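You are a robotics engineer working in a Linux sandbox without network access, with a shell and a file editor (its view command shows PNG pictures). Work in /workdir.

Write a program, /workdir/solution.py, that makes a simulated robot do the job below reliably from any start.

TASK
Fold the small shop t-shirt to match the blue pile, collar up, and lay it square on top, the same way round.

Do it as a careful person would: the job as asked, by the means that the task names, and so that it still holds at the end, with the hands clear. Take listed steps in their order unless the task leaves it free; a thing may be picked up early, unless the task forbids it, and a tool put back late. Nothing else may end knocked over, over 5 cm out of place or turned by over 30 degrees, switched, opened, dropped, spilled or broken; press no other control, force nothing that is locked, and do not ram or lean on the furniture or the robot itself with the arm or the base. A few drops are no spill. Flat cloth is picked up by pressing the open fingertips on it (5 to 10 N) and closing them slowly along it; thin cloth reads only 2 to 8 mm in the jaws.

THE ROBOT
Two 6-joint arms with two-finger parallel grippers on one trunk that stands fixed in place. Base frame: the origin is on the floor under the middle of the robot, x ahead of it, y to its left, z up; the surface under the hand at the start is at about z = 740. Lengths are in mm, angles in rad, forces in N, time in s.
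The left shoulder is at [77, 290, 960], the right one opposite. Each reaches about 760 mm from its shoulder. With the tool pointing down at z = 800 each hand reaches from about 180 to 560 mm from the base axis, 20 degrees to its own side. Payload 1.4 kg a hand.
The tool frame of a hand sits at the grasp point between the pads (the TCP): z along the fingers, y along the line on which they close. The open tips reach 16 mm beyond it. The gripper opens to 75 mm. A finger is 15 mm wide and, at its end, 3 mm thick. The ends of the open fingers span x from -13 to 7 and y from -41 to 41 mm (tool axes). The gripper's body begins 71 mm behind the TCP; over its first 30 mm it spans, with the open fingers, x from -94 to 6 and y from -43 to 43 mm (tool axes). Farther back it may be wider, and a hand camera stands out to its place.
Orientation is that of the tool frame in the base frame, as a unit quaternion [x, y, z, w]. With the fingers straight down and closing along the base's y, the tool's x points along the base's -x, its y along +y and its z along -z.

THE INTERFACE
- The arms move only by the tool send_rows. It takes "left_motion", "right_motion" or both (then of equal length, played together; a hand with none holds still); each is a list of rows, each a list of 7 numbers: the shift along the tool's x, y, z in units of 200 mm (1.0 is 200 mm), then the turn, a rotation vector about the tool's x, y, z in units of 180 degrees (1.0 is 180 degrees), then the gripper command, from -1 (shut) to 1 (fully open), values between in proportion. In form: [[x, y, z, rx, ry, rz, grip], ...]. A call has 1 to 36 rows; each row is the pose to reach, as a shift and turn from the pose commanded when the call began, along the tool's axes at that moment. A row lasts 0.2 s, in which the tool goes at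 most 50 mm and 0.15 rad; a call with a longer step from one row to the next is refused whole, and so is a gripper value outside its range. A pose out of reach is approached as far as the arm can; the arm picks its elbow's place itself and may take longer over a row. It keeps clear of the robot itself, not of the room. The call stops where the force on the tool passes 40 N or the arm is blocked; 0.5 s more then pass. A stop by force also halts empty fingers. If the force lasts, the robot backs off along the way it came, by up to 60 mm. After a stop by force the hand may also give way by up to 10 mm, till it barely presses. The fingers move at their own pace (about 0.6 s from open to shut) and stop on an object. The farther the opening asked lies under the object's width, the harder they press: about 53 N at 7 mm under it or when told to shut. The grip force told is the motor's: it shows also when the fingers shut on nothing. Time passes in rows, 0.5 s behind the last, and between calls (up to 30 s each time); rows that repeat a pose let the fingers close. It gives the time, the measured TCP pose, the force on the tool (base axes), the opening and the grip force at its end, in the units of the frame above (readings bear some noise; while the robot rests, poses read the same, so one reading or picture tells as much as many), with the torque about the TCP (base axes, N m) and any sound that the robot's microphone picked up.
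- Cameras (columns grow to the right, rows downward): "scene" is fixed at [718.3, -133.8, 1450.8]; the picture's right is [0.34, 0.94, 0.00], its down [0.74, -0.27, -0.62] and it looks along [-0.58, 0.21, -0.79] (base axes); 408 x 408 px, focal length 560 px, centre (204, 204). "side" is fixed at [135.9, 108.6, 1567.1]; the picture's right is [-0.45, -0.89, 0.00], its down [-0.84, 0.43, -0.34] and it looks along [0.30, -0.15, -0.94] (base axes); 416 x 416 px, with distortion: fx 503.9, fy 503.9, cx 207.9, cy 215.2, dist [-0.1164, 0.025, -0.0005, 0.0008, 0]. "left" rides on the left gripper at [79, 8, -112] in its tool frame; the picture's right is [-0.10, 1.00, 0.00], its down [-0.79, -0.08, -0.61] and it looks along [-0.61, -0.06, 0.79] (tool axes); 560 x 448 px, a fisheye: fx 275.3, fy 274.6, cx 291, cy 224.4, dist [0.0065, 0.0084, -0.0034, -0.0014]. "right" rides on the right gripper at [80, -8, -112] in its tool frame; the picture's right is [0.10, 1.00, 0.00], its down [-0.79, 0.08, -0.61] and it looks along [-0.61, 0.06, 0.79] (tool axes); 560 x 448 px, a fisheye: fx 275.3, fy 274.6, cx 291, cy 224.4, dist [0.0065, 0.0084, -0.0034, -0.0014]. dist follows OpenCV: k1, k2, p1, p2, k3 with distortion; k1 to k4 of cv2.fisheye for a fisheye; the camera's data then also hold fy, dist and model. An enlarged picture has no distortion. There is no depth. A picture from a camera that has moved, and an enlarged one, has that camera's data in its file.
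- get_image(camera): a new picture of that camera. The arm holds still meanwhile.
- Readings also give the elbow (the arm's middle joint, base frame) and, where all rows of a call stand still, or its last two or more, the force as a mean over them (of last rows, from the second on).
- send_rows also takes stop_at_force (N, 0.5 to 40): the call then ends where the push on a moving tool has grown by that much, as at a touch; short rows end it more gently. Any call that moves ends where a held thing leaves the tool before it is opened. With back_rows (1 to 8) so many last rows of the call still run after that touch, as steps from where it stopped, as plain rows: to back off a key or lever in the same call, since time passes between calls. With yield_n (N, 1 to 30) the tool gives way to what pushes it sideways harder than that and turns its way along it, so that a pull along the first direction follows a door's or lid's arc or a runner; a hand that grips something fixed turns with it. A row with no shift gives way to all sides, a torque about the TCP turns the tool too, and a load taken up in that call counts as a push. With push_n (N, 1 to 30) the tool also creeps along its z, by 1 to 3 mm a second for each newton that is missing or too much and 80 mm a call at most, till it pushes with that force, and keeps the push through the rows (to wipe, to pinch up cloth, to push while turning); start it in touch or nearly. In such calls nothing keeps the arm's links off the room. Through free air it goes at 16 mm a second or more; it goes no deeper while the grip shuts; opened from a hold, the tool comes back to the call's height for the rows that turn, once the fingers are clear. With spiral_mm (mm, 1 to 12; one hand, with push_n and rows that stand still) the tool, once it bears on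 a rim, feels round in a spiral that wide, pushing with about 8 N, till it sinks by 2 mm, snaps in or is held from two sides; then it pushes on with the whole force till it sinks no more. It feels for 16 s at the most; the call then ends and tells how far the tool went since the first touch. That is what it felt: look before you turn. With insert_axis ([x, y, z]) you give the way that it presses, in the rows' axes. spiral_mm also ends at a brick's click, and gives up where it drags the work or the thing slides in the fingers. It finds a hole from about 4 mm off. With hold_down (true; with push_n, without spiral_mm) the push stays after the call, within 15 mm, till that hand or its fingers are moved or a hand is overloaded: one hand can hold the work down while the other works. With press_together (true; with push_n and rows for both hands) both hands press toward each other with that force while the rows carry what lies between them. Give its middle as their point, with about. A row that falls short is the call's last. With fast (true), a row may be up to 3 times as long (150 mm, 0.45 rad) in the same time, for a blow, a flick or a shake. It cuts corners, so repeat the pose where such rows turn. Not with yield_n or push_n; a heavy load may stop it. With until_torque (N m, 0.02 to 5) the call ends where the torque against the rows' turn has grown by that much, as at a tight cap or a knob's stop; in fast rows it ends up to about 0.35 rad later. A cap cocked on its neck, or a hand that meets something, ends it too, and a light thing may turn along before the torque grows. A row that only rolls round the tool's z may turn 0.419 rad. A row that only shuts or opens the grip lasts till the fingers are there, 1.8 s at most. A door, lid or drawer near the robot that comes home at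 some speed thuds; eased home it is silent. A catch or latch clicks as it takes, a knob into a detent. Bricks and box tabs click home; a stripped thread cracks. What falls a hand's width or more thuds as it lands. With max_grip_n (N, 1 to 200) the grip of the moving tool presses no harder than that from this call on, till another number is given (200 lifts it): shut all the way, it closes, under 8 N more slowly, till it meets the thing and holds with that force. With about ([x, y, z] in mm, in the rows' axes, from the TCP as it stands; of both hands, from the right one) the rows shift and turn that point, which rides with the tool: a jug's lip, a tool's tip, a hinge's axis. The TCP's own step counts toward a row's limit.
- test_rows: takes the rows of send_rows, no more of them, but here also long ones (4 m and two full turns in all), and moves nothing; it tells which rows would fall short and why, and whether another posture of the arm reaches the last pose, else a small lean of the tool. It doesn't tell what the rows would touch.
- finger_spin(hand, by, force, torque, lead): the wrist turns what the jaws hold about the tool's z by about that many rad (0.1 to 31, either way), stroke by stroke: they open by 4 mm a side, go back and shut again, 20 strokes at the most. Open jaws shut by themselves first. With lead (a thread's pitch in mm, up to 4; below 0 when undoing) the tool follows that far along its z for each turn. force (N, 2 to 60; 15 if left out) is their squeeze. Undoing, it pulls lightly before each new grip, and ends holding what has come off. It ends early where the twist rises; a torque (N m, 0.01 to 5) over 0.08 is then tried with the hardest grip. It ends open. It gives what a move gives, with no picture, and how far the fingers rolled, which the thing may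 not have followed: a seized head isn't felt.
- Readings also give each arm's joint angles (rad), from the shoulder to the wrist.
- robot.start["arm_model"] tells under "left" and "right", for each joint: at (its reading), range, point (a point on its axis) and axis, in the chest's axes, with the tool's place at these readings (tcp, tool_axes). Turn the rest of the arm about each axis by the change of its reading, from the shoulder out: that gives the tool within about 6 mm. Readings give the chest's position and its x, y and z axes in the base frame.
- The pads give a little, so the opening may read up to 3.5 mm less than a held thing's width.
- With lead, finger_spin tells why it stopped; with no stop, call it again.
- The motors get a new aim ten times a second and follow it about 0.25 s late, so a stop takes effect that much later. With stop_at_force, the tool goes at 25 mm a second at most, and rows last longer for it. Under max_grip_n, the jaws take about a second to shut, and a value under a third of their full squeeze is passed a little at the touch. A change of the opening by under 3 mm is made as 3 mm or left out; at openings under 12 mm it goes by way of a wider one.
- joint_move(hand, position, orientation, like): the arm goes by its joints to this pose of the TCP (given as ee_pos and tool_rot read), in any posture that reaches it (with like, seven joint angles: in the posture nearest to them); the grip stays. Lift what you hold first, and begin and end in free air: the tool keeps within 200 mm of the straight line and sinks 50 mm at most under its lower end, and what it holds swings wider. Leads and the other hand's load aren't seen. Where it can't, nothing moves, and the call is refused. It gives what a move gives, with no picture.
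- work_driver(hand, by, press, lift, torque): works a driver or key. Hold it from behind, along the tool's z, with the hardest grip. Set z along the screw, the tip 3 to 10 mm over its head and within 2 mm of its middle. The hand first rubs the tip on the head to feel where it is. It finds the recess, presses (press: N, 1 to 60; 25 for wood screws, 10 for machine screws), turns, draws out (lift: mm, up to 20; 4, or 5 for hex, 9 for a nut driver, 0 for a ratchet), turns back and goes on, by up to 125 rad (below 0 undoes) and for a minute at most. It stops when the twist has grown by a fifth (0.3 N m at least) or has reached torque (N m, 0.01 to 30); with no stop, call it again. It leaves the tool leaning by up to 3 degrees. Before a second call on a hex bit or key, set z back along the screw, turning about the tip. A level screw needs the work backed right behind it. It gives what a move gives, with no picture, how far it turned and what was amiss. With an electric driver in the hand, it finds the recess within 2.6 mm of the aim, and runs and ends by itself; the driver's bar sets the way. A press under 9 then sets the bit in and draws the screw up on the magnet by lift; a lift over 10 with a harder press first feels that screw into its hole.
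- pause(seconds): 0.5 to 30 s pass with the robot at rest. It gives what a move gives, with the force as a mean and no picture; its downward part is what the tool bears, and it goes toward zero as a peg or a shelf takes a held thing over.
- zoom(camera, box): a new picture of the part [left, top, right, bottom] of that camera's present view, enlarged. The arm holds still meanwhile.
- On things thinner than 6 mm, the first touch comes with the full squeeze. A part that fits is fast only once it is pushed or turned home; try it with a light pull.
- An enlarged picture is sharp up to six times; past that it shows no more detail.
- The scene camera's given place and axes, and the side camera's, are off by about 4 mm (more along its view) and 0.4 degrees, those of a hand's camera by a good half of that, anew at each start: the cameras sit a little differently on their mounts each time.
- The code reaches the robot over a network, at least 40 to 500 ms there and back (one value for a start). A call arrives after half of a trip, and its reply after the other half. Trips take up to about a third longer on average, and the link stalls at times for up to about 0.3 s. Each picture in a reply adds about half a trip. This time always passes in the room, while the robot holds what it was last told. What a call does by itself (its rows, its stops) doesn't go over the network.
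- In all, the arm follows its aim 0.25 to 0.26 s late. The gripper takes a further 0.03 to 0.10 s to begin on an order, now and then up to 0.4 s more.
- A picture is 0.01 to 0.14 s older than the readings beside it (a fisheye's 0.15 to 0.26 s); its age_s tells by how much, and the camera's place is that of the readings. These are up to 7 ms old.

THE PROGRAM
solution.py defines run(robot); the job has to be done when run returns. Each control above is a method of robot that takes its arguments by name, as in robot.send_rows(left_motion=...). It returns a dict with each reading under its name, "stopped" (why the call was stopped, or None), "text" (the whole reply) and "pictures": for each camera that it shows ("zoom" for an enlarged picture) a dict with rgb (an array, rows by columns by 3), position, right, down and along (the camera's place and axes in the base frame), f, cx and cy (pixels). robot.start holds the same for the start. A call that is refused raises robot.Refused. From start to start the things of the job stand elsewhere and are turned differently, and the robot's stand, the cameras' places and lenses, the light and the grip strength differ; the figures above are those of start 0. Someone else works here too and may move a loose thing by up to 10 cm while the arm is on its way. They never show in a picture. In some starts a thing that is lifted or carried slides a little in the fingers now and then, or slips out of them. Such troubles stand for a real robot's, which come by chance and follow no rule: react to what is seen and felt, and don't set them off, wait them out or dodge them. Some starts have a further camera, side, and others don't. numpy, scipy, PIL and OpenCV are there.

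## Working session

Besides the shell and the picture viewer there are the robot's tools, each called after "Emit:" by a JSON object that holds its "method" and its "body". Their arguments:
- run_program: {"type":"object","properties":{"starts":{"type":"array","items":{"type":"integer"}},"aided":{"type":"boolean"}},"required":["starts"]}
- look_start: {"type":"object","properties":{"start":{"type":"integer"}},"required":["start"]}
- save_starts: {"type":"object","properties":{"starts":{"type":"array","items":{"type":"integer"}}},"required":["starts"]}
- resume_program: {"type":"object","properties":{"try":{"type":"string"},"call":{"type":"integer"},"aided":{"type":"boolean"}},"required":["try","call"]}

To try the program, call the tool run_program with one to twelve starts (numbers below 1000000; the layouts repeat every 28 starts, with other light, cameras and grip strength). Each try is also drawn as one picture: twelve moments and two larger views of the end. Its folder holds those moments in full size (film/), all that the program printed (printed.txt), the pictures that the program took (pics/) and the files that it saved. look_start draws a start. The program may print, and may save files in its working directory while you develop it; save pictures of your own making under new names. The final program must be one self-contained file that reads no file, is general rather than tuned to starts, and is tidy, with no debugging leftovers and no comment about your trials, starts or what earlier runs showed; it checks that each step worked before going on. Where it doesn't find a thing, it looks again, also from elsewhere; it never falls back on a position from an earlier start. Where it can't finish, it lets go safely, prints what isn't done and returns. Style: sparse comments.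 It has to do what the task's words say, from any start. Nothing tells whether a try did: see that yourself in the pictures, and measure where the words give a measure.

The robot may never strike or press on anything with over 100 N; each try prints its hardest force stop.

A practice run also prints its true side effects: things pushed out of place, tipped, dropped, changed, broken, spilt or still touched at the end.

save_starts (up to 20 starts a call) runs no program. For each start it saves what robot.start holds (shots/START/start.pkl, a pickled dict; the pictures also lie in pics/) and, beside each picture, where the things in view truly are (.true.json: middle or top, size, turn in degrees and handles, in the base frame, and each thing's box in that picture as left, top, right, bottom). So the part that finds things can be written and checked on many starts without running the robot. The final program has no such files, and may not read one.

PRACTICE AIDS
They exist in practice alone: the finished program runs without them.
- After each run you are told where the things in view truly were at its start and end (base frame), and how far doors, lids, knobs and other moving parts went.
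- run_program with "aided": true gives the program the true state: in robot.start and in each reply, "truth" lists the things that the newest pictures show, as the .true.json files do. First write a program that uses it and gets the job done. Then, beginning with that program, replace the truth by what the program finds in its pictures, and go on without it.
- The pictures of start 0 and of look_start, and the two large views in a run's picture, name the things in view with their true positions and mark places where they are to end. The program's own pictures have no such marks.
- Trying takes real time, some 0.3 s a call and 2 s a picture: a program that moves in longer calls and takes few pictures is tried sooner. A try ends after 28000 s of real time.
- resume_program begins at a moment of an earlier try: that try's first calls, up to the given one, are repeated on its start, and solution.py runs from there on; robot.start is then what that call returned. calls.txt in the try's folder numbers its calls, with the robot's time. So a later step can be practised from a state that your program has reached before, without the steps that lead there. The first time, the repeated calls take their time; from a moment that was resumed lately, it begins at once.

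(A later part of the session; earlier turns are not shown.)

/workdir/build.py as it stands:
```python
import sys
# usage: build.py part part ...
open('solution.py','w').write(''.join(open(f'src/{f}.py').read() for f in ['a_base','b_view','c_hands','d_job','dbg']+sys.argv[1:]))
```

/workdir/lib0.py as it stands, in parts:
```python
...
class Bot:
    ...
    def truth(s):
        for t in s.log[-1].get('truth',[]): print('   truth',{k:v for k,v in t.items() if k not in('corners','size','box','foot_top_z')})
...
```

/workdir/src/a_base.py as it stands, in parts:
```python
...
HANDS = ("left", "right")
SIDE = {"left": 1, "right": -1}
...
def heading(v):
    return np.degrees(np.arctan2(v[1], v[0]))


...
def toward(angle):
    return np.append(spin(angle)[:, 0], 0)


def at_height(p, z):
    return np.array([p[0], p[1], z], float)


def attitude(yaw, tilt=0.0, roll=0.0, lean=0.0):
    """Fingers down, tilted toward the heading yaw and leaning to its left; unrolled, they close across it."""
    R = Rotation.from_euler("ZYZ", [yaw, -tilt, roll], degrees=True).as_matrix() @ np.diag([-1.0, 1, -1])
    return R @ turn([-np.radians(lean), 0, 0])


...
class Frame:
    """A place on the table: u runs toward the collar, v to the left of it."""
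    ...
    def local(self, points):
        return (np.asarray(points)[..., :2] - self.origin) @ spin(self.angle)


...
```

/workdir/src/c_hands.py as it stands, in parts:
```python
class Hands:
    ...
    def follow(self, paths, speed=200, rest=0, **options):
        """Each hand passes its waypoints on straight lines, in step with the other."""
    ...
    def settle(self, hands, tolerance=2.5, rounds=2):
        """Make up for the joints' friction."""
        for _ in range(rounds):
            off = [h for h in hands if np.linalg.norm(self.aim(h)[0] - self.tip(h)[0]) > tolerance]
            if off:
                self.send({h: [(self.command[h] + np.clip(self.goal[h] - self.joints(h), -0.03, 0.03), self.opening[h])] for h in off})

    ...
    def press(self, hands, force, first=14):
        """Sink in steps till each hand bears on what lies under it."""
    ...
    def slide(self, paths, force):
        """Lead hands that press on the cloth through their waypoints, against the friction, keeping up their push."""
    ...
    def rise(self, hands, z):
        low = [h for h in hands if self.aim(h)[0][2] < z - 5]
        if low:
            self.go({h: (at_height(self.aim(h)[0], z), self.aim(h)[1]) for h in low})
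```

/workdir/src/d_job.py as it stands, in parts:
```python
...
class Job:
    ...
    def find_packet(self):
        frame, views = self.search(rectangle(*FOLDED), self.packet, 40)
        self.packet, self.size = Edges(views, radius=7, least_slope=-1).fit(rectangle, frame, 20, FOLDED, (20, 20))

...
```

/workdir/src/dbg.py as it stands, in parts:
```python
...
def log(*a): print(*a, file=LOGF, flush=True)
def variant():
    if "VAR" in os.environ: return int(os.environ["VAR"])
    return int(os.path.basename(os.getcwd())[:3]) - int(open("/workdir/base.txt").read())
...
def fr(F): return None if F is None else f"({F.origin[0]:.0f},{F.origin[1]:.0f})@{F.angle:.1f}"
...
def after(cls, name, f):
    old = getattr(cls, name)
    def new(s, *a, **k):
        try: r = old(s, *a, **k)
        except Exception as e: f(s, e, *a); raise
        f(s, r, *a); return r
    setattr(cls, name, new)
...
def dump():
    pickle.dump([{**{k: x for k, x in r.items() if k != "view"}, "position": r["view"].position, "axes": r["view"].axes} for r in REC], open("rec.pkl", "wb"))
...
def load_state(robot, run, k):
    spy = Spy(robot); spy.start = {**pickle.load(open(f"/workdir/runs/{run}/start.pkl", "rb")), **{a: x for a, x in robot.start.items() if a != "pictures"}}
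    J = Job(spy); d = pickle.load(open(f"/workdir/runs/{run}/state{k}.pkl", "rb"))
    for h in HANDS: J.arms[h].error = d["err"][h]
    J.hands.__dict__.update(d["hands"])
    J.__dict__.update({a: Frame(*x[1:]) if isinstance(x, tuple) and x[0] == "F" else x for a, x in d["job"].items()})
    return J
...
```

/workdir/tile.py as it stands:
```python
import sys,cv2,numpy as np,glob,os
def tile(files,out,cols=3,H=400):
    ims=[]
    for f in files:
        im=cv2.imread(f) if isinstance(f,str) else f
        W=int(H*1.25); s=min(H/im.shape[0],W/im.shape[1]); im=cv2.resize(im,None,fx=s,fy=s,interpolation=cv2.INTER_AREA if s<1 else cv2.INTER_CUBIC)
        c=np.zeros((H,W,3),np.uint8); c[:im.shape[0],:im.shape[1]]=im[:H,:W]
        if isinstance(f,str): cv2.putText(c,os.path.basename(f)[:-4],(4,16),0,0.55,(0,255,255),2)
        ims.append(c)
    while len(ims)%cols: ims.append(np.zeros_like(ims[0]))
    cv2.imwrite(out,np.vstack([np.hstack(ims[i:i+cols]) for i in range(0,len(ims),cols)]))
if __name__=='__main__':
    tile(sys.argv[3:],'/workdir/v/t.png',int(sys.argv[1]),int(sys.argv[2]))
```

View /workdir/v/t.png

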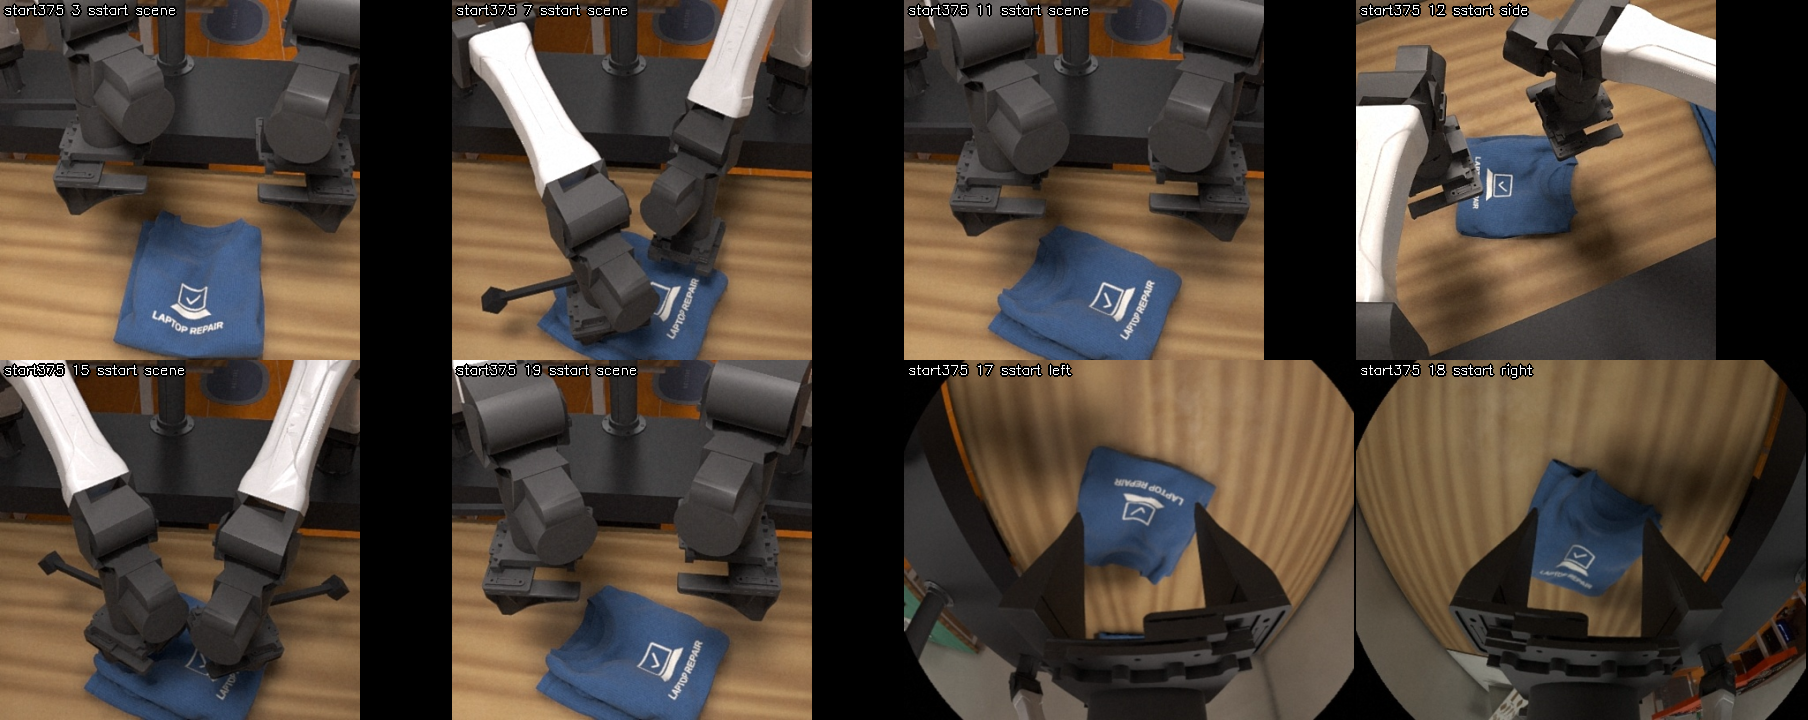

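```bash
cd /workdir && cat >> src/dbg.py <<'EOF'
def measure(t):
    """Truth of a folded shirt in its own frame."""
    c = np.array(t["corners"])[:, :2]; neck = np.array(t["neck"][:2]); mid = c.mean(0)
    m = (c + np.roll(c, -1, 0)) / 2; k = np.linalg.norm(m - neck, axis=1).argmin()
    a = heading(m[k] - m[k - 2]); F = Frame(mid, a)
    return F, f"true {fr(F)} size {np.linalg.norm(m[k]-m[k-2]):.0f}x{np.linalg.norm(m[k-1]-m[k-3]):.0f} neck {F.local(neck).round()} hem {F.local(np.array(t['own_corners'])[:2]).round().ravel()} z {t['centre'][2]:.0f} top {t['top_z']:.0f}"
after(Job, "find_packet", lambda J, r: "shirt" in J.hands.robot.truth and log("  ", measure(J.hands.robot.truth["shirt"])[1]))
EOF
cat > src/g1.py <<'EOF'

def run(robot):
    J = load_state(robot, "033_start375", 5); H = J.hands; var = variant(); log("variant", var)
    force, W, inset, mode = [(4, 40, 32, 0), (6, 0, 32, 1)][var]
    J.find_packet()
    for k in range(3):
        K = J.packet; by = 68; c = K(0, 0); shift = np.array([12, -15, 0.])
        a0 = min(K.angle + heading((J.size / 2 - inset) * [i, j]) + np.arange(-4, 5) * 0 for i, j in [(1, 1)])[0] if 0 else 90 - by / 2
        d = np.abs(toward(a0 - K.angle)[:2]); r = min((J.size / 2 - inset) / d); log("r", r)
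        def pose(h, t, z):
            a = a0 + by * t; p = at_height(c + shift * t + SIDE[h] * (r + 5 * min(1, 3 * t)) * toward(a), z)
            if mode == 0: return p, attitude(a - 90 - 70 * SIDE[h], 22)
            return p, attitude(a - 90, 5, lean=-15 * SIDE[h])
        H.rise(HANDS, 850)
        H.follow({h: [(*pose(h, 0, 850), W), pose(h, 0, 768)] for h in HANDS}); H.settle(HANDS, rounds=1)
        H.press(HANDS, force, 12)
        H.slide({h: [pose(h, t, 745) for t in np.arange(1, 6) / 5] for h in HANDS}, force)
        J.packet = Frame(c + shift, K.angle + by - 10)
        J.find_packet()
    dump()
EOF
echo 35 > base.txt; python3 build.py g1
```

```text
(no output)
```

Emit:
{"method": "resume_program", "body": {"try": "033_start375", "call": 120, "aided": true}}

```text
start 375: the program ran to its end; ended at 287 s after 63 calls; force stops 0; side effects: none; picture: runs/035_start375/film.png
truly, at the start (base frame, mm): small shop t-shirt middle [453.0, 64.0, 742.0], its own corners (two of the hem, then the upper outer ends) [[181.0, -100.0, 742.0], [206.0, 264.0, 743.0], [598.0, 330.0, 743.0], [561.0, -218.0, 743.0]], the middle of its top edge [676.0, 49.0, 742.0], 100% lying open; folded blue t-shirt middle [338.0, -439.0, 771.0], turned -101.0 degrees; folded blue t-shirt middle [348.0, -442.0, 750.0], turned -103.0 degrees
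truly, at the end (base frame, mm): small shop t-shirt middle [393.0, 25.0, 753.0], its own corners (two of the hem, then the upper outer ends) [[506.0, 53.0, 749.0], [497.0, -52.0, 753.0], [404.0, -50.0, 752.0], [400.0, 75.0, 754.0]], the middle of its top edge [514.0, 22.0, 749.0], 27% lying open; folded blue t-shirt middle [338.0, -439.0, 771.0], turned -101.0 degrees; folded blue t-shirt middle [348.0, -442.0, 750.0], turned -103.0 degrees
```

Emit:
{"method": "resume_program", "body": {"try": "033_start375", "call": 120, "aided": true}}

```text
start 375: the program ran to its end; ended at 301 s after 63 calls; force stops 0; side effects: none; picture: runs/036_start375/film.png
truly, at the start (base frame, mm): small shop t-shirt middle [453.0, 64.0, 742.0], its own corners (two of the hem, then the upper outer ends) [[181.0, -100.0, 742.0], [206.0, 264.0, 743.0], [598.0, 330.0, 743.0], [561.0, -218.0, 743.0]], the middle of its top edge [676.0, 49.0, 742.0], 100% lying open; folded blue t-shirt middle [338.0, -439.0, 771.0], turned -101.0 degrees; folded blue t-shirt middle [348.0, -442.0, 750.0], turned -103.0 degrees
truly, at the end (base frame, mm): small shop t-shirt middle [399.0, 18.0, 754.0], its own corners (two of the hem, then the upper outer ends) [[510.0, 40.0, 749.0], [505.0, -59.0, 753.0], [411.0, -57.0, 752.0], [406.0, 65.0, 754.0]], the middle of its top edge [518.0, 3.0, 748.0], 26% lying open; folded blue t-shirt middle [338.0, -439.0, 771.0], turned -101.0 degrees; folded blue t-shirt middle [348.0, -442.0, 750.0], turned -103.0 degrees
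```

```bash
cd /workdir; cat runs/03[56]_start375/log.txt | grep -v search | cut -c1-150; python3 ov.py 4 360 035_start375:3,7,11,15 036_start375:3,7,11,15
```

```text
variant 0
  packet pic4 (377,73)@176.4 [229.4 205.8]
   true (378,72)@176.8 size 215x201 neck [109.  -9.] hem [ 96.  23. 102. -64.] z 756 top 787
r 82.17307198301845
  press True #12 t=212/69 l tip=[428. 139. 751.] err=[  5.  -2. -17.] cmd=[ -5.   1. -12.] rerr=[-1. -1. -0.] F=[-1.  0.  3.] w=39.7
  press True #12 t=212/69 r tip=[336.  11. 752.] err=[  5.   6. -16.] cmd=[ -5.  -5. -13.] rerr=[ 1. -1. -0.] F=[1. 0. 4.] w=40.0
  slide to [341. 130.] #18 t=222/138 l tip=[340. 130. 749.] err=[0. 0. 0.] cmd=[-36.   9. -12.] rerr=[0. 0. 0.] F=[6. 1. 4.] w=39.4
  slide to [438. -14.] #18 t=222/138 r tip=[437. -19. 750.] err=[0. 0. 0.] cmd=[  9.  -3. -12.] rerr=[0. 0. 0.] F=[-7. -3.  4.] w=40.0
  packet pic8 (383,53)@233.0 [224.  210.7]
   true (390,50)@-126.9 size 214x201 neck [106.  -2.] hem [ 97.  32. 100. -65.] z 754 top 785
r 80.10492776910017
  press True #32 t=241/190 l tip=[433. 117. 746.] err=[  5.  -3. -22.] cmd=[ -6.   3. -12.] rerr=[-1. -1. -0.] F=[ 0. -1.  3.] w=40.2
  press True #32 t=241/190 r tip=[344.  -8. 746.] err=[  6.   6. -22.] cmd=[ -3.  -6. -12.] rerr=[ 1. -1. -0.] F=[-1. -1.  5.] w=39.7
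  slide to [348. 108.] #38 t=251/242 l tip=[345. 111. 748.] err=[0. 0. 0.] cmd=[-28.   3. -12.] rerr=[0. 0. 0.] F=[2. 5. 5.] w=40.0
  slide to [443. -33.] #38 t=251/242 r tip=[442. -34. 746.] err=[0. 0. 0.] cmd=[  3.  -0. -11.] rerr=[0. 0. 0.] F=[-6. -3.  3.] w=39.4
  packet pic12 (386,39)@293.8 [232.9 202.5]
   true (391,39)@-66.0 size 214x199 neck [115.   9.] hem [106.  42.  98. -63.] z 754 top 783
r 81.87675642484247
  press True #51 t=270/289 l tip=[437. 104. 750.] err=[  5.  -3. -18.] cmd=[ -4.   4. -13.] rerr=[-1. -1. -0.] F=[-2. -1.  5.] w=40.2
  press True #51 t=270/289 r tip=[343. -25. 752.] err=[  3.   4. -16.] cmd=[ -6.  -7. -12.] rerr=[ 1. -1.  0.] F=[-1. -1.  4.] w=39.7
  slide to [350.  96.] #57 t=280/355 l tip=[348.  97. 752.] err=[0. 0. 0.] cmd=[-29.   6. -13.] rerr=[0. 0. 0.] F=[5. 1. 4.] w=40.0
  slide to [447. -48.] #57 t=280/355 r tip=[446. -52. 750.] err=[0. 0. 0.] cmd=[  7.  -0. -11.] rerr=[0. 0. 0.] F=[-7. -3.  3.] w=39.4
  packet pic16 (393,26)@354.7 [231.2 204.3]
   true (400,24)@-7.2 size 215x201 neck [114.  12.] hem [102.  42. 106. -63.] z 753 top 782
variant 1
  packet pic4 (377,73)@176.5 [229.  206.1]
   true (378,72)@176.8 size 215x201 neck [109.  -9.] hem [ 96.  23. 102. -64.] z 756 top 787
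r 82.44912464957213
  press True #12 t=214/60 l tip=[426. 140. 747.] err=[  3.  -1. -21.] cmd=[ -4.   2. -17.] rerr=[-1. -1.  0.] F=[-1.  0.  6.] w=0.0
  press True #12 t=214/60 r tip=[339.  14. 750.] err=[  8.   9. -18.] cmd=[ -7.  -7. -17.] rerr=[ 2. -2. -1.] F=[-0. -1.  7.] w=0.0
  slide to [340. 131.] #18 t=224/131 l tip=[341. 130. 746.] err=[0. 0. 0.] cmd=[-40.  10. -16.] rerr=[0. 0. 0.] F=[5. 2. 7.] w=0.0
  slide to [438. -14.] #18 t=224/131 r tip=[438. -19. 748.] err=[0. 0. 0.] cmd=[ 11.  -4. -20.] rerr=[0. 0. 0.] F=[-10.  -4.   5.] w=0.0
  packet pic8 (379,53)@231.3 [221.7 209.3]
   true (386,51)@-129.9 size 212x201 neck [108.  -4.] hem [ 96.  33. 101. -65.] z 755 top 788
r 79.10862711306068
  press True #32 t=248/204 l tip=[429. 116. 741.] err=[  6.  -2. -27.] cmd=[ -5.   2. -19.] rerr=[-0. -1.  0.] F=[1. 0. 6.] w=0.0
  press True #32 t=248/204 r tip=[340.  -8. 743.] err=[  6.   5. -25.] cmd=[ -4.  -6. -15.] rerr=[ 1. -1.  0.] F=[-1. -1.  8.] w=0.0
  slide to [344. 107.] #38 t=258/268 l tip=[344. 108. 743.] err=[0. 0. 0.] cmd=[-42.  12. -17.] rerr=[0. 0. 0.] F=[5. 2. 6.] w=0.0
  slide to [438. -32.] #38 t=258/268 r tip=[436. -36. 743.] err=[0. 0. 0.] cmd=[ 14.  -7. -20.] rerr=[0. 0. 0.] F=[-8. -3.  6.] w=0.0
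  packet pic12 (388,35)@293.5 [232.5 199.4]
   true (396,34)@-66.6 size 212x199 neck [113.  -5.] hem [104.  33.  99. -63.] z 754 top 784
r 80.2634057799411
  press True #51 t=281/330 l tip=[437. 101. 746.] err=[  4.  -1. -22.] cmd=[ -3.   2. -19.] rerr=[-0. -0.  0.] F=[-1.  0.  6.] w=0.0
  press True #51 t=281/330 r tip=[350. -26. 750.] err=[  7.   5. -18.] cmd=[ -7.  -3. -13.] rerr=[ 1. -1. -0.] F=[-0. -1.  6.] w=0.0
  slide to [353.  91.] #57 t=291/395 l tip=[352.  91. 747.] err=[0. 0. 0.] cmd=[-36.  11. -16.] rerr=[0. 0. 0.] F=[3. 3. 7.] w=0.0
  slide to [448. -50.] #57 t=291/395 r tip=[450. -53. 748.] err=[0. 0. 0.] cmd=[  7.  -3. -19.] rerr=[0. 0. 0.] F=[-7. -3.  3.] w=0.0
  packet pic16 (399,19)@354.8 [228.7 205.7]
   true (408,18)@-7.1 size 215x201 neck [111.  -1.] hem [ 98.  35. 106. -64.] z 754 top 783
```

View /workdir/v/t.png

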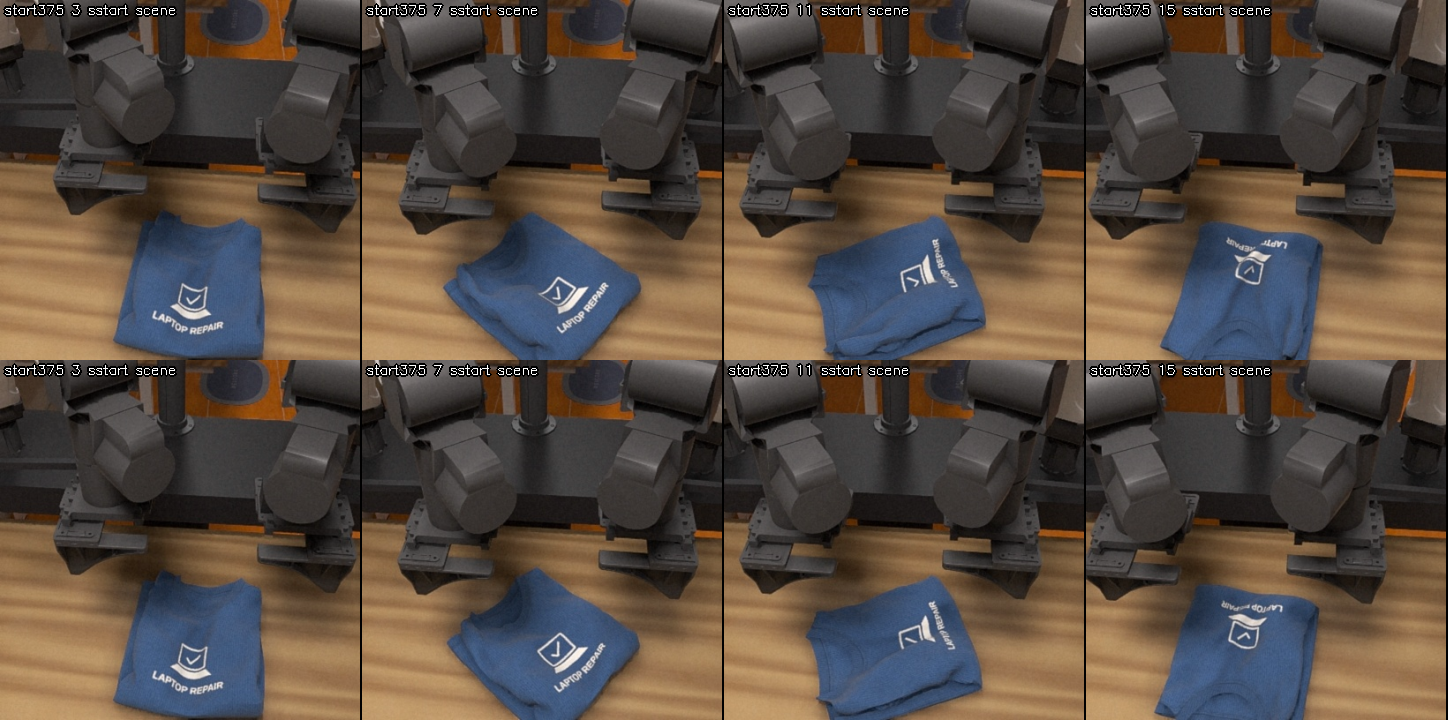

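```bash
cd /workdir; ls; ls src; wc -l src/*.py; cat src/a_base.py
```

```text
base.txt
beam.py
build.py
cal1.pkl
cal1.py
cal2.py
cam.py
dry.py
dryall.sh
e1.py
e2.py
e3.py
kin.py
layouts.pkl
lib0.py
mont.py
o1.py
ov.py
pics
runs
shots
solution.py
src
src_old
src_v1
start0
stiff.py
survey.py
t1.py
tcal.py
tile.py
tl.py
tp.py
tp2.py
tpl.py
v
a_base.py
b_view.py
c_hands.py
d_job.py
dbg.py
e10.py
e11.py
e12.py
e13.py
e14.py
e15.py
e16.py
e17.py
e18.py
e4.py
e5.py
e6.py
e7.py
e8.py
e9.py
f1.py
g1.py
x_common.py
  173 src/a_base.py
  266 src/b_view.py
  143 src/c_hands.py
  320 src/d_job.py
   84 src/dbg.py
   17 src/e10.py
   12 src/e11.py
   16 src/e12.py
   23 src/e13.py
   26 src/e14.py
   29 src/e15.py
   26 src/e16.py
   32 src/e17.py
   23 src/e18.py
   40 src/e4.py
   15 src/e5.py
   14 src/e6.py
   27 src/e7.py
   34 src/e8.py
   39 src/e9.py
    3 src/f1.py
   20 src/g1.py
   83 src/x_common.py
 1465 total
"""Fold a t-shirt that lies face down and lay it square on the pile of folded ones."""
import cv2
import numpy as np
from scipy.spatial.transform import Rotation

HANDS = ("left", "right")
SIDE = {"left": 1, "right": -1}
TABLE = 740.0
CLOTH = TABLE + 2
UP = np.array([0.0, 0.0, 1.0])
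TIP = np.array([-2.0, 0.0, 16.0])
JOINTS = [0, 1, 3, 4, 5, 6]
STRAIGHTEST_ELBOW = 0.7


class Failed(Exception):
    """The job cannot go on."""


class Missed(Failed):
    """A step went amiss and may be tried again."""


def turn(vector):
    return cv2.Rodrigues(np.asarray(vector, float))[0]


def turn_between(a, b):
    return Rotation.from_matrix(b @ a.T).as_rotvec()


def skew(v):
    return np.array([[0, -v[2], v[1]], [v[2], 0, -v[0]], [-v[1], v[0], 0]])


def unit(v):
    return np.asarray(v, float) / (np.linalg.norm(v) + 1e-12)


def heading(v):
    return np.degrees(np.arctan2(v[1], v[0]))


def wrap(angle, period=360):
    return (angle + period / 2) % period - period / 2


def spin(angle):
    c, s = np.cos(np.radians(angle)), np.sin(np.radians(angle))
    return np.array([[c, -s], [s, c]])


def toward(angle):
    return np.append(spin(angle)[:, 0], 0)


def at_height(p, z):
    return np.array([p[0], p[1], z], float)


def attitude(yaw, tilt=0.0, roll=0.0, lean=0.0):
    """Fingers down, tilted toward the heading yaw and leaning to its left; unrolled, they close across it."""
    R = Rotation.from_euler("ZYZ", [yaw, -tilt, roll], degrees=True).as_matrix() @ np.diag([-1.0, 1, -1])
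    return R @ turn([-np.radians(lean), 0, 0])


def sideways(hand, yaw, inward, lean=0.0):
    """Fingers closing along the heading yaw and leaning that way, tilted toward the other hand's side."""
    return attitude(yaw - 90 * SIDE[hand], inward, lean=lean * SIDE[hand])


def blend(a, b, t):
    return turn(turn_between(a, b) * t) @ a


class Frame:
    """A place on the table: u runs toward the collar, v to the left of it."""

    def __init__(self, origin, angle):
        self.origin, self.angle = np.array(origin[:2], float), float(angle)

    def __call__(self, u, v, z=CLOTH):
        return at_height(self.origin + spin(self.angle) @ [u, v], z)

    def place(self, points):
        return self.origin + points @ spin(self.angle).T

    def local(self, points):
        return (np.asarray(points)[..., :2] - self.origin) @ spin(self.angle)


class Arm:
    """Kinematics, and a linear model of how the true hand differs from the one that is read."""

    # joint offsets, tool mount, sag of the pitch joints, base mount
    PRIOR = np.array([0.008, 0.012, 0.025, 0.05, 0.035, 0.05] + [0.03] * 3 + [3] * 3 + [0.02] * 3 + [0.005] * 3 + [5] * 3)

    def __init__(self, name, start):
        model = start["arm_model"][name]
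        chest, axes = np.array(start["chest position"]), np.array(start["chest axes"]).T
        self.at = np.array(model["at"])[JOINTS]
        self.low, self.high = np.array(model["range"])[JOINTS].T + [[0.06], [-0.06]]
        self.low[2] = STRAIGHTEST_ELBOW
        self.points = chest + np.array(model["point"])[JOINTS] @ axes.T
        self.axes = np.array([unit(axes @ model["axis"][j]) for j in JOINTS])
        self.tcp = chest + axes @ model["tcp"]
        self.tool = Rotation.from_matrix(axes @ np.array(model["tool_axes"]).T).as_matrix()
        self.base = self.points[0][:2]
        self.error = np.zeros(len(self.PRIOR))

    def forward(self, q):
        """The TCP and its attitude as read, their Jacobian, and a point on each joint's axis."""
        R, t, points, axes = np.eye(3), np.zeros(3), [], []
        for point, axis, angle in zip(self.points, self.axes, q - self.at):
            points.append(R @ point + t)
            axes.append(R @ axis)
            step = turn(axis * angle)
            t, R = t + R @ (point - step @ point), R @ step
        P, points, axes = R @ self.tcp + t, np.array(points), np.array(axes)
        return P, R @ self.tool, np.vstack([axes.T, np.cross(axes, P - points).T]), points

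    def basis(self, P, R, J, points):
        """The turn and shift at the TCP that each error term causes."""
        outward = unit(at_height(points[3] - points[0], 0))
        masses = [(points[2], 0.8), (points[3], 0.7), ((P + points[4]) / 2, 1.0)]
        load = [sum(m * (p - points[k + 1]) @ outward for p, m in masses[k:]) / 1000 for k in range(3)]
        tool, mount = np.zeros((6, 6)), np.eye(6)
        tool[:3, :3] = tool[3:, 3:] = R
        mount[3:, :3] = -skew(P - points[0])
        return np.hstack([J, tool, J[:, 1:4] * load, mount])

    def tip(self, q):
        """The true place and attitude of the fingertips, and their Jacobian."""
        P, R, J, points = self.forward(q)
        twist = self.basis(P, R, J, points) @ self.error
        R = turn(twist[:3]) @ R
        return P + twist[3:] + R @ TIP, R, np.vstack([J[:3], J[3:] - skew(R @ TIP) @ J[:3]])

    def solve(self, tip, R, q=None):
        """Joint angles that bring the fingertips to tip, in the attitude R or the nearest to it."""
        if q is None:
            q = np.array([np.radians(self.bearing(tip)) * self.axes[0][2], 0.6, 1.7, 0.6, np.pi / 2, 0])
        weight = np.array([15.0] * 3 + [1] * 3)
        for _ in range(40):
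            p, r, J = self.tip(q)
            miss, J = np.r_[turn_between(r, R), tip - p] * weight, J * weight[:, None]
            for _ in range(3):
                step = np.linalg.solve(J.T @ J + 10 * np.eye(6), J.T @ miss)
                blocked = (q <= self.low) & (step < 0) | (q >= self.high) & (step > 0)
                if not blocked.any():
                    break
                J[:, blocked] = 0
            q = np.clip(q + step * 0.4 / max(0.4, np.abs(step).max()), self.low, self.high)
            if np.abs(step).max() < 2e-3:
                break
        return q

    def strain(self, tip, R):
        """How far a pose lies out of reach, in degrees plus millimetres."""
        p, r, _ = self.tip(self.solve(tip, R))
        return np.linalg.norm(p - tip) + np.degrees(np.linalg.norm(turn_between(r, R)))

    def stance(self, tip, yaw):
        """The most upright attitude that reaches the tip; close to the trunk it tilts back, to keep the camera off it."""
        beyond = tip + 15 * toward(self.bearing(tip)) + 15 * UP
        tilts = range(-15 if tip[0] < 330 else 0, 42, 3)
        return attitude(yaw, next((t for t in tilts if self.strain(beyond, attitude(yaw, t)) < 1.5), 42))

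    def bearing(self, p):
        return heading(p[:2] - self.base)

    def distance(self, p):
        return np.linalg.norm(p[:2] - self.base)
```

```bash
cd /workdir; cat src/b_view.py
```

```text
class View:
    """A picture, its camera's pose, and which of its pixels show cloth or table."""

    def __init__(self, picture, arm=None, q=None, extra=np.zeros(6)):
        self.picture, self.arm = picture, arm
        self.given = np.array(picture["position"], float), np.c_[picture["right"], picture["down"], picture["along"]]
        self.pivot, self.basis = self.given[0], None
        if arm:
            self.pivot, self.basis = arm.forward(q)[0], arm.basis(*arm.forward(q))
        self.extra = extra
        self.update()
        rgb = cv2.GaussianBlur(picture["rgb"].astype(np.float32), (0, 0), 0.8)
        self.blueness = (rgb[..., 2] - rgb[..., 0]) / (rgb.sum(2) + 15)
        self.blue = cv2.morphologyEx(np.uint8(self.blueness > 0.11), cv2.MORPH_OPEN, np.ones((3, 3), np.uint8))
        self.wood = np.uint8(self.blueness < -0.12)
        self.border = self.edges()
        red = rgb[..., 0] / (np.median(rgb[..., 0][self.blue > 0]) + 1 if self.blue.any() else 255)
        self.pale = np.uint8((red > 2) & (self.wood == 0))

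    def update(self):
        twist = self.extra + (self.basis @ self.arm.error if self.arm else 0)
        R = turn(twist[:3])
        self.position, self.axes = self.pivot + twist[3:] + R @ (self.given[0] - self.pivot), R @ self.given[1]

    def project(self, points):
        c = self.picture
        x, y, z = np.moveaxis((np.asarray(points, float) - self.position) @ self.axes, -1, 0)
        k = c.get("dist")
        if c.get("model") == "fisheye":
            r = np.hypot(x, y) + 1e-9
            t = np.arctan2(r, z)
            gain = t * np.polyval([*k[3::-1], 1], t * t) / r
            a, b, seen = x * gain, y * gain, t < 1.05
        else:
            a, b = x / np.maximum(z, 1e-3), y / np.maximum(z, 1e-3)
            r2 = a * a + b * b
            seen = (z > 0) & (r2 < 1.2)
            if k is not None:
                gain = np.polyval([k[4], k[1], k[0], 1], r2)
                a, b = (a * gain + 2 * k[2] * a * b + k[3] * (r2 + 2 * a * a),
                        b * gain + 2 * k[3] * a * b + k[2] * (r2 + 2 * b * b))
        return np.where(seen, c["cx"] + c["f"] * a, -99), np.where(seen, c["cy"] + c.get("fy", c["f"]) * b, -99)

    def rays(self, pixels):
        c = self.picture
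        p = (pixels - [c["cx"], c["cy"]]) / [c["f"], c.get("fy", c["f"])]
        k = c.get("dist")
        if c.get("model") == "fisheye":
            t = r = np.linalg.norm(p, axis=1) + 1e-9
            for _ in range(5):
                t = r / np.polyval([*k[3::-1], 1], t * t)
            return np.c_[p * (np.sin(t) / r)[:, None], np.cos(t)]
        if k is not None and len(p):
            p = cv2.undistortPoints(p[:, None], np.eye(3), np.array(k, float))[:, 0]
        d = np.c_[p, np.ones(len(p))]
        return d / np.linalg.norm(d, axis=1)[:, None]

    def on_plane(self, rays, z):
        d = rays @ self.axes.T
        return self.position + d * ((z - self.position[2]) / np.minimum(d[:, 2], -0.05))[:, None]

    def sample(self, image, points):
        u, v = self.project(points)
        return cv2.remap(image, np.float32(u - 0.5), np.float32(v - 0.5), cv2.INTER_LINEAR)

    def edges(self):
        """Rays to the border between cloth and table, and to points just outside it."""
        s, kernel = self.blueness, np.ones((7, 7), np.uint8)
        near = (cv2.dilate(self.blue, kernel) & cv2.dilate(self.wood, kernel)).astype(bool)
        slope = np.dstack(np.gradient(cv2.GaussianBlur(s, (0, 0), 1.5))[::-1])
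        pixels, outward = [], []
        for dx, dy in ((1, 0), (0, 1)):
            a, b = s[:-1, :-1], s[dy:s.shape[0] - 1 + dy, dx:s.shape[1] - 1 + dx]
            y, x = np.nonzero((a * b < 0) & near[:-1, :-1])
            pixels.append(np.c_[x, y] + 0.5 + np.outer(a[y, x] / (a[y, x] - b[y, x]), [dx, dy]))
            outward.append(-slope[y, x])
        pixels, outward = np.vstack(pixels)[::2], np.vstack(outward)[::2]
        outward /= np.linalg.norm(outward, axis=1)[:, None] + 1e-9
        return self.rays(pixels), self.rays(pixels + outward[:, ::-1] * [1, -1])

    def ground_edges(self, z):
        """Border points on the plane z, their outward normals, the slope of the sight along these, and a pixel's size."""
        rays, along = self.border
        points = self.on_plane(rays, z)
        tangent = (self.on_plane(along, z) - points)[:, :2]
        normals = tangent[:, ::-1] * [1, -1] / (np.linalg.norm(tangent, axis=1)[:, None] + 1e-9)
        sight = points - self.position
        slope = -(sight[:, :2] * normals).sum(1) / sight[:, 2]
        return points, normals, slope, np.linalg.norm(sight, axis=1) / self.picture["f"] * np.hypot(1, slope)


class Map:
    """The plane z from above, as the votes of several views: above 0 cloth, below 0 table."""

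    LOW, HIGH = np.array([60.0, -900.0]), np.array([960.0, 900.0])

    def __init__(self, views, z, cell, ignore=None):
        self.cell = cell
        x, y = np.meshgrid(*[np.arange(a, b, cell) for a, b in zip(self.LOW, self.HIGH)], indexing="ij")
        self.points = np.dstack([x, y, np.full(x.shape, z)])
        self.votes, total = np.zeros(x.shape), np.zeros(x.shape)
        for view in views:
            sight = self.points - view.position
            weight = sight[..., 2] ** 2 / (sight ** 2).sum(2) ** 2 * view.picture["f"] ** 2
            vote = view.sample(np.float32(view.blue) - view.wood, self.points)
            self.votes += weight * vote
            total += weight * np.abs(vote)
        self.votes /= total + 1e-3
        if ignore is not None:
            self.votes[self.inside(ignore)] = 0

    def inside(self, polygon):
        return filled((polygon - self.LOW) / self.cell, self.votes.shape) > 0

    def agreement(self, polygon, spot, radius):
        """How well the votes along the polygon's border, near the spot, bear it out, from -1 to 1."""
        inside = self.inside(polygon)
        band = cv2.morphologyEx(np.uint8(inside), cv2.MORPH_GRADIENT, np.ones((int(35 / self.cell) * 2 + 1,) * 2, np.uint8))
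        votes = (self.votes * (2 * inside - 1))[(band > 0) & (np.linalg.norm(self.points[..., :2] - spot[:2], axis=2) < radius)]
        return votes.sum() / (np.abs(votes).sum() + 20)

    def search(self, polygon, angles):
        """The frame in which the polygon matches the cloth best, and how well, from -1 to 1."""
        middle = (polygon.min(0) + polygon.max(0)) / 2
        half = int((np.linalg.norm(polygon - middle, axis=1).max() + 40) / self.cell)
        best = None, -1
        for angle in angles:
            shape = filled((polygon - middle) @ spin(angle).T / self.cell + half, (2 * half + 1,) * 2)
            kernel = np.float32(2 * shape) - cv2.dilate(shape, np.ones((int(40 / self.cell) * 2 + 1,) * 2, np.uint8))
            score = cv2.filter2D(self.votes, -1, kernel / np.abs(kernel).sum(), borderType=cv2.BORDER_CONSTANT)
            i = np.unravel_index(score.argmax(), score.shape)
            if score[i] > best[1]:
                best = Frame(Frame(self.points[i], angle)(*-middle), angle), score[i]
        return best


class Edges:
    """The border of cloth in several views, taken as a roll of this radius that lies at height z."""

    def __init__(self, views, z=CLOTH, radius=0.0, least_slope=-2.5, spot=np.zeros(2), within=np.inf):
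        points, normals, slope, blur = (np.concatenate(part) for part in zip(*(v.ground_edges(z + radius) for v in views)))
        keep = (slope > least_slope) & (slope < 2.5) & (blur < 8) & (np.linalg.norm(points[:, :2] - spot[:2], axis=1) < within)
        self.points = (points[:, :2] - normals * (radius * (np.hypot(1, slope) - 1))[:, None])[keep]
        self.normals, self.blur = normals[keep], np.hypot(blur, radius * slope)[keep]

    def fit(self, shape, frame, spread, size=(), size_spread=(), gates=(14, 10, 7, 5, 3, 3)):
        """Refine the frame and the size parameters of the polygon shape(*size)."""
        def polygon(x):
            return Frame(x[:2], x[2]).place(shape(*x[3:]))
        start, prior = np.r_[frame.origin, frame.angle, size], np.r_[spread, spread, spread / 2, size_spread]
        x = start
        for gate in gates:
            k, t, distance, facing = nearest_sides(self.points, self.normals, polygon(x))
            scale = np.hypot(gate, self.blur)
            weight = (distance < 4 * scale) / (1 + (distance / scale) ** 2) / (5 * scale) ** 2
            misses = np.array([((self.points - p[k] - t[:, None] * (np.roll(p, -1, 0) - p)[k]) * facing).sum(1)
                               for p in map(polygon, np.vstack([x, x + 0.1 * np.eye(len(x))]))])
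            J = (misses[1:] - misses[0]) / 0.1
            x = x - np.linalg.solve(J * weight @ J.T + np.diag(prior ** -2.0), J * weight @ misses[0] + (x - start) / prior ** 2)
        return Frame(x[:2], x[2]), x[3:]

    def reach(self, frame, span, near, far):
        """How far along u the border that faces that way lies, between near and far, for v within span."""
        u, v = frame.local(self.points).T
        keep = (self.normals @ spin(frame.angle)[:, 0] > 0.5) & (u > near) & (u < far) & (v > min(span)) & (v < max(span))
        if keep.sum() < 5:
            return None
        order = np.argsort(u[keep])
        weight = np.cumsum(self.blur[keep][order] ** -2.0)
        return u[keep][order][np.searchsorted(weight, weight[-1] / 2)]


class Shirt:
    """The outline of the flat shirt, from the hem's corner round to the middle of the neck."""

    TYPICAL = np.array([(0, 182), (294, 183), (279, 219), (383, 283), (452, 168), (490, 70), (503, 56), (490, 35), (485, 0)], float)

    def __init__(self, frame):
        self.frame, self.half = frame, self.TYPICAL.copy()

    def outline(self):
        return joined(self.half, self.half)


def print_place(views, frame, z):
    """Where the print lies on a folded shirt, in its frame; None if there is none to be seen."""
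    grid = np.dstack(np.meshgrid(np.arange(-92, 93, 4.0), np.arange(-92, 93, 4.0)))
    points = np.dstack([frame.place(grid), np.full(grid.shape[:2], z)])
    pale, blue = (sum(v.sample(np.float32(getattr(v, kind)), points) for v in views) for kind in ("pale", "blue"))
    marked = pale > 0.4 * np.maximum(pale + blue, 1)
    return grid[marked].mean(0) if marked.sum() > 15 else None


def joined(left, right):
    return np.vstack([left, right[-2::-1] * [1, -1]])


def rectangle(length, width):
    return np.array([(-1, 1), (1, 1), (1, -1), (-1, -1)]) * [length / 2, width / 2]


def filled(polygon, shape):
    return cv2.fillPoly(np.zeros(shape, np.uint8), [np.int32(polygon[:, ::-1].round())], 1)


def nearest_sides(points, normals, polygon):
    """For each point the nearest side that faces its way: index, fraction along, distance, normal."""
    sides = np.roll(polygon, -1, 0) - polygon
    facing = sides[:, ::-1] * [-1, 1] / np.linalg.norm(sides, axis=1)[:, None]
    offset = points[:, None] - polygon
    t = np.clip((offset * sides).sum(2) / (sides ** 2).sum(1), 0, 1)
    distance = np.linalg.norm(offset - t[..., None] * sides, axis=2) + 1e3 * (normals @ facing.T < 0.6)
    k = distance.argmin(1)
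    rows = np.arange(len(k))
    return k, t[rows, k], distance[rows, k], facing[k]


def calibrate(shirt, views, arms):
    """Fit the shirt's place and shape and the errors of arms and cameras to the outlines seen."""
    n, m = len(shirt.half), len(Arm.PRIOR)
    first_view = 5 + 2 * n + 2 * m
    free = np.full((n, 2), 4.0)
    free[0, 0] = free[-1, 1] = 0.01
    prior = np.r_[500, 500, 1, 0.05, 0.05, free.ravel(), Arm.PRIOR, Arm.PRIOR,
                  np.concatenate([[0.005] * 3 + [1.5] * 3 if v.arm else [0.005] * 3 + [3] * 3 for v in views])]
    x, guess = np.zeros(len(prior)), shirt.frame
    vertex = np.r_[np.arange(n), np.arange(n - 2, -1, -1)]
    mirror = np.c_[np.ones(2 * n - 1), np.where(np.arange(2 * n - 1) < n, 1, -1)]
    slots = {arm: slice(5 + 2 * n + i * m, 5 + 2 * n + (i + 1) * m) for i, arm in enumerate(arms.values())}
    for gate in (40, 30, 20, 12, 8, 5, 3, 2, 2, 2, None):
        shirt.frame = Frame(guess.origin + x[:2], guess.angle + np.degrees(x[2]))
        shirt.half = Shirt.TYPICAL * (1 + x[3:5]) + x[5:5 + 2 * n].reshape(n, 2)
        for arm, slot in slots.items():
            arm.error = x[slot].copy()
        for i, view in enumerate(views):
            view.extra = x[first_view + 6 * i:first_view + 6 * i + 6].copy()
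            view.update()
        if gate is None:
            return shirt
        H, g = np.diag(prior ** -2.0), -x / prior ** 2
        polygon, R = shirt.outline(), spin(shirt.frame.angle)
        for i, view in enumerate(views):
            points, normals, _, blur = view.ground_edges(CLOTH)
            local = shirt.frame.local(points)
            k, t, distance, facing = nearest_sides(local, normals @ R, polygon)
            miss = ((local - polygon[k]) * facing).sum(1)
            J = np.zeros((len(k), len(x)))
            normal = facing @ R.T
            J[:, :2], J[:, 2] = -normal, local[:, 1] * facing[:, 0] - local[:, 0] * facing[:, 1]
            for end, share in ((k, 1 - t), ((k + 1) % len(polygon), t)):
                pull = -facing * mirror[end] * share[:, None]
                J[:, 3:5] += pull * Shirt.TYPICAL[vertex[end]]
                for axis in (0, 1):
                    J[np.arange(len(k)), 5 + 2 * vertex[end] + axis] += pull[:, axis]
            sight = points - view.position
            push = np.c_[normal, -(sight[:, :2] * normal).sum(1) / sight[:, 2]]
            twist = np.c_[np.cross(points - view.pivot, push), push]
            J[:, first_view + 6 * i:first_view + 6 * i + 6] = twist
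            if view.arm:
                J[:, slots[view.arm]] = twist @ view.basis
            scale = np.hypot(gate, blur)
            weight = (distance < 4 * scale) / (1 + (distance / scale) ** 2) / (5 * scale) ** 2
            H, g = H + J.T @ (J * weight[:, None]), g - J.T @ (weight * miss)
        x = x + np.linalg.solve(H, g)
```

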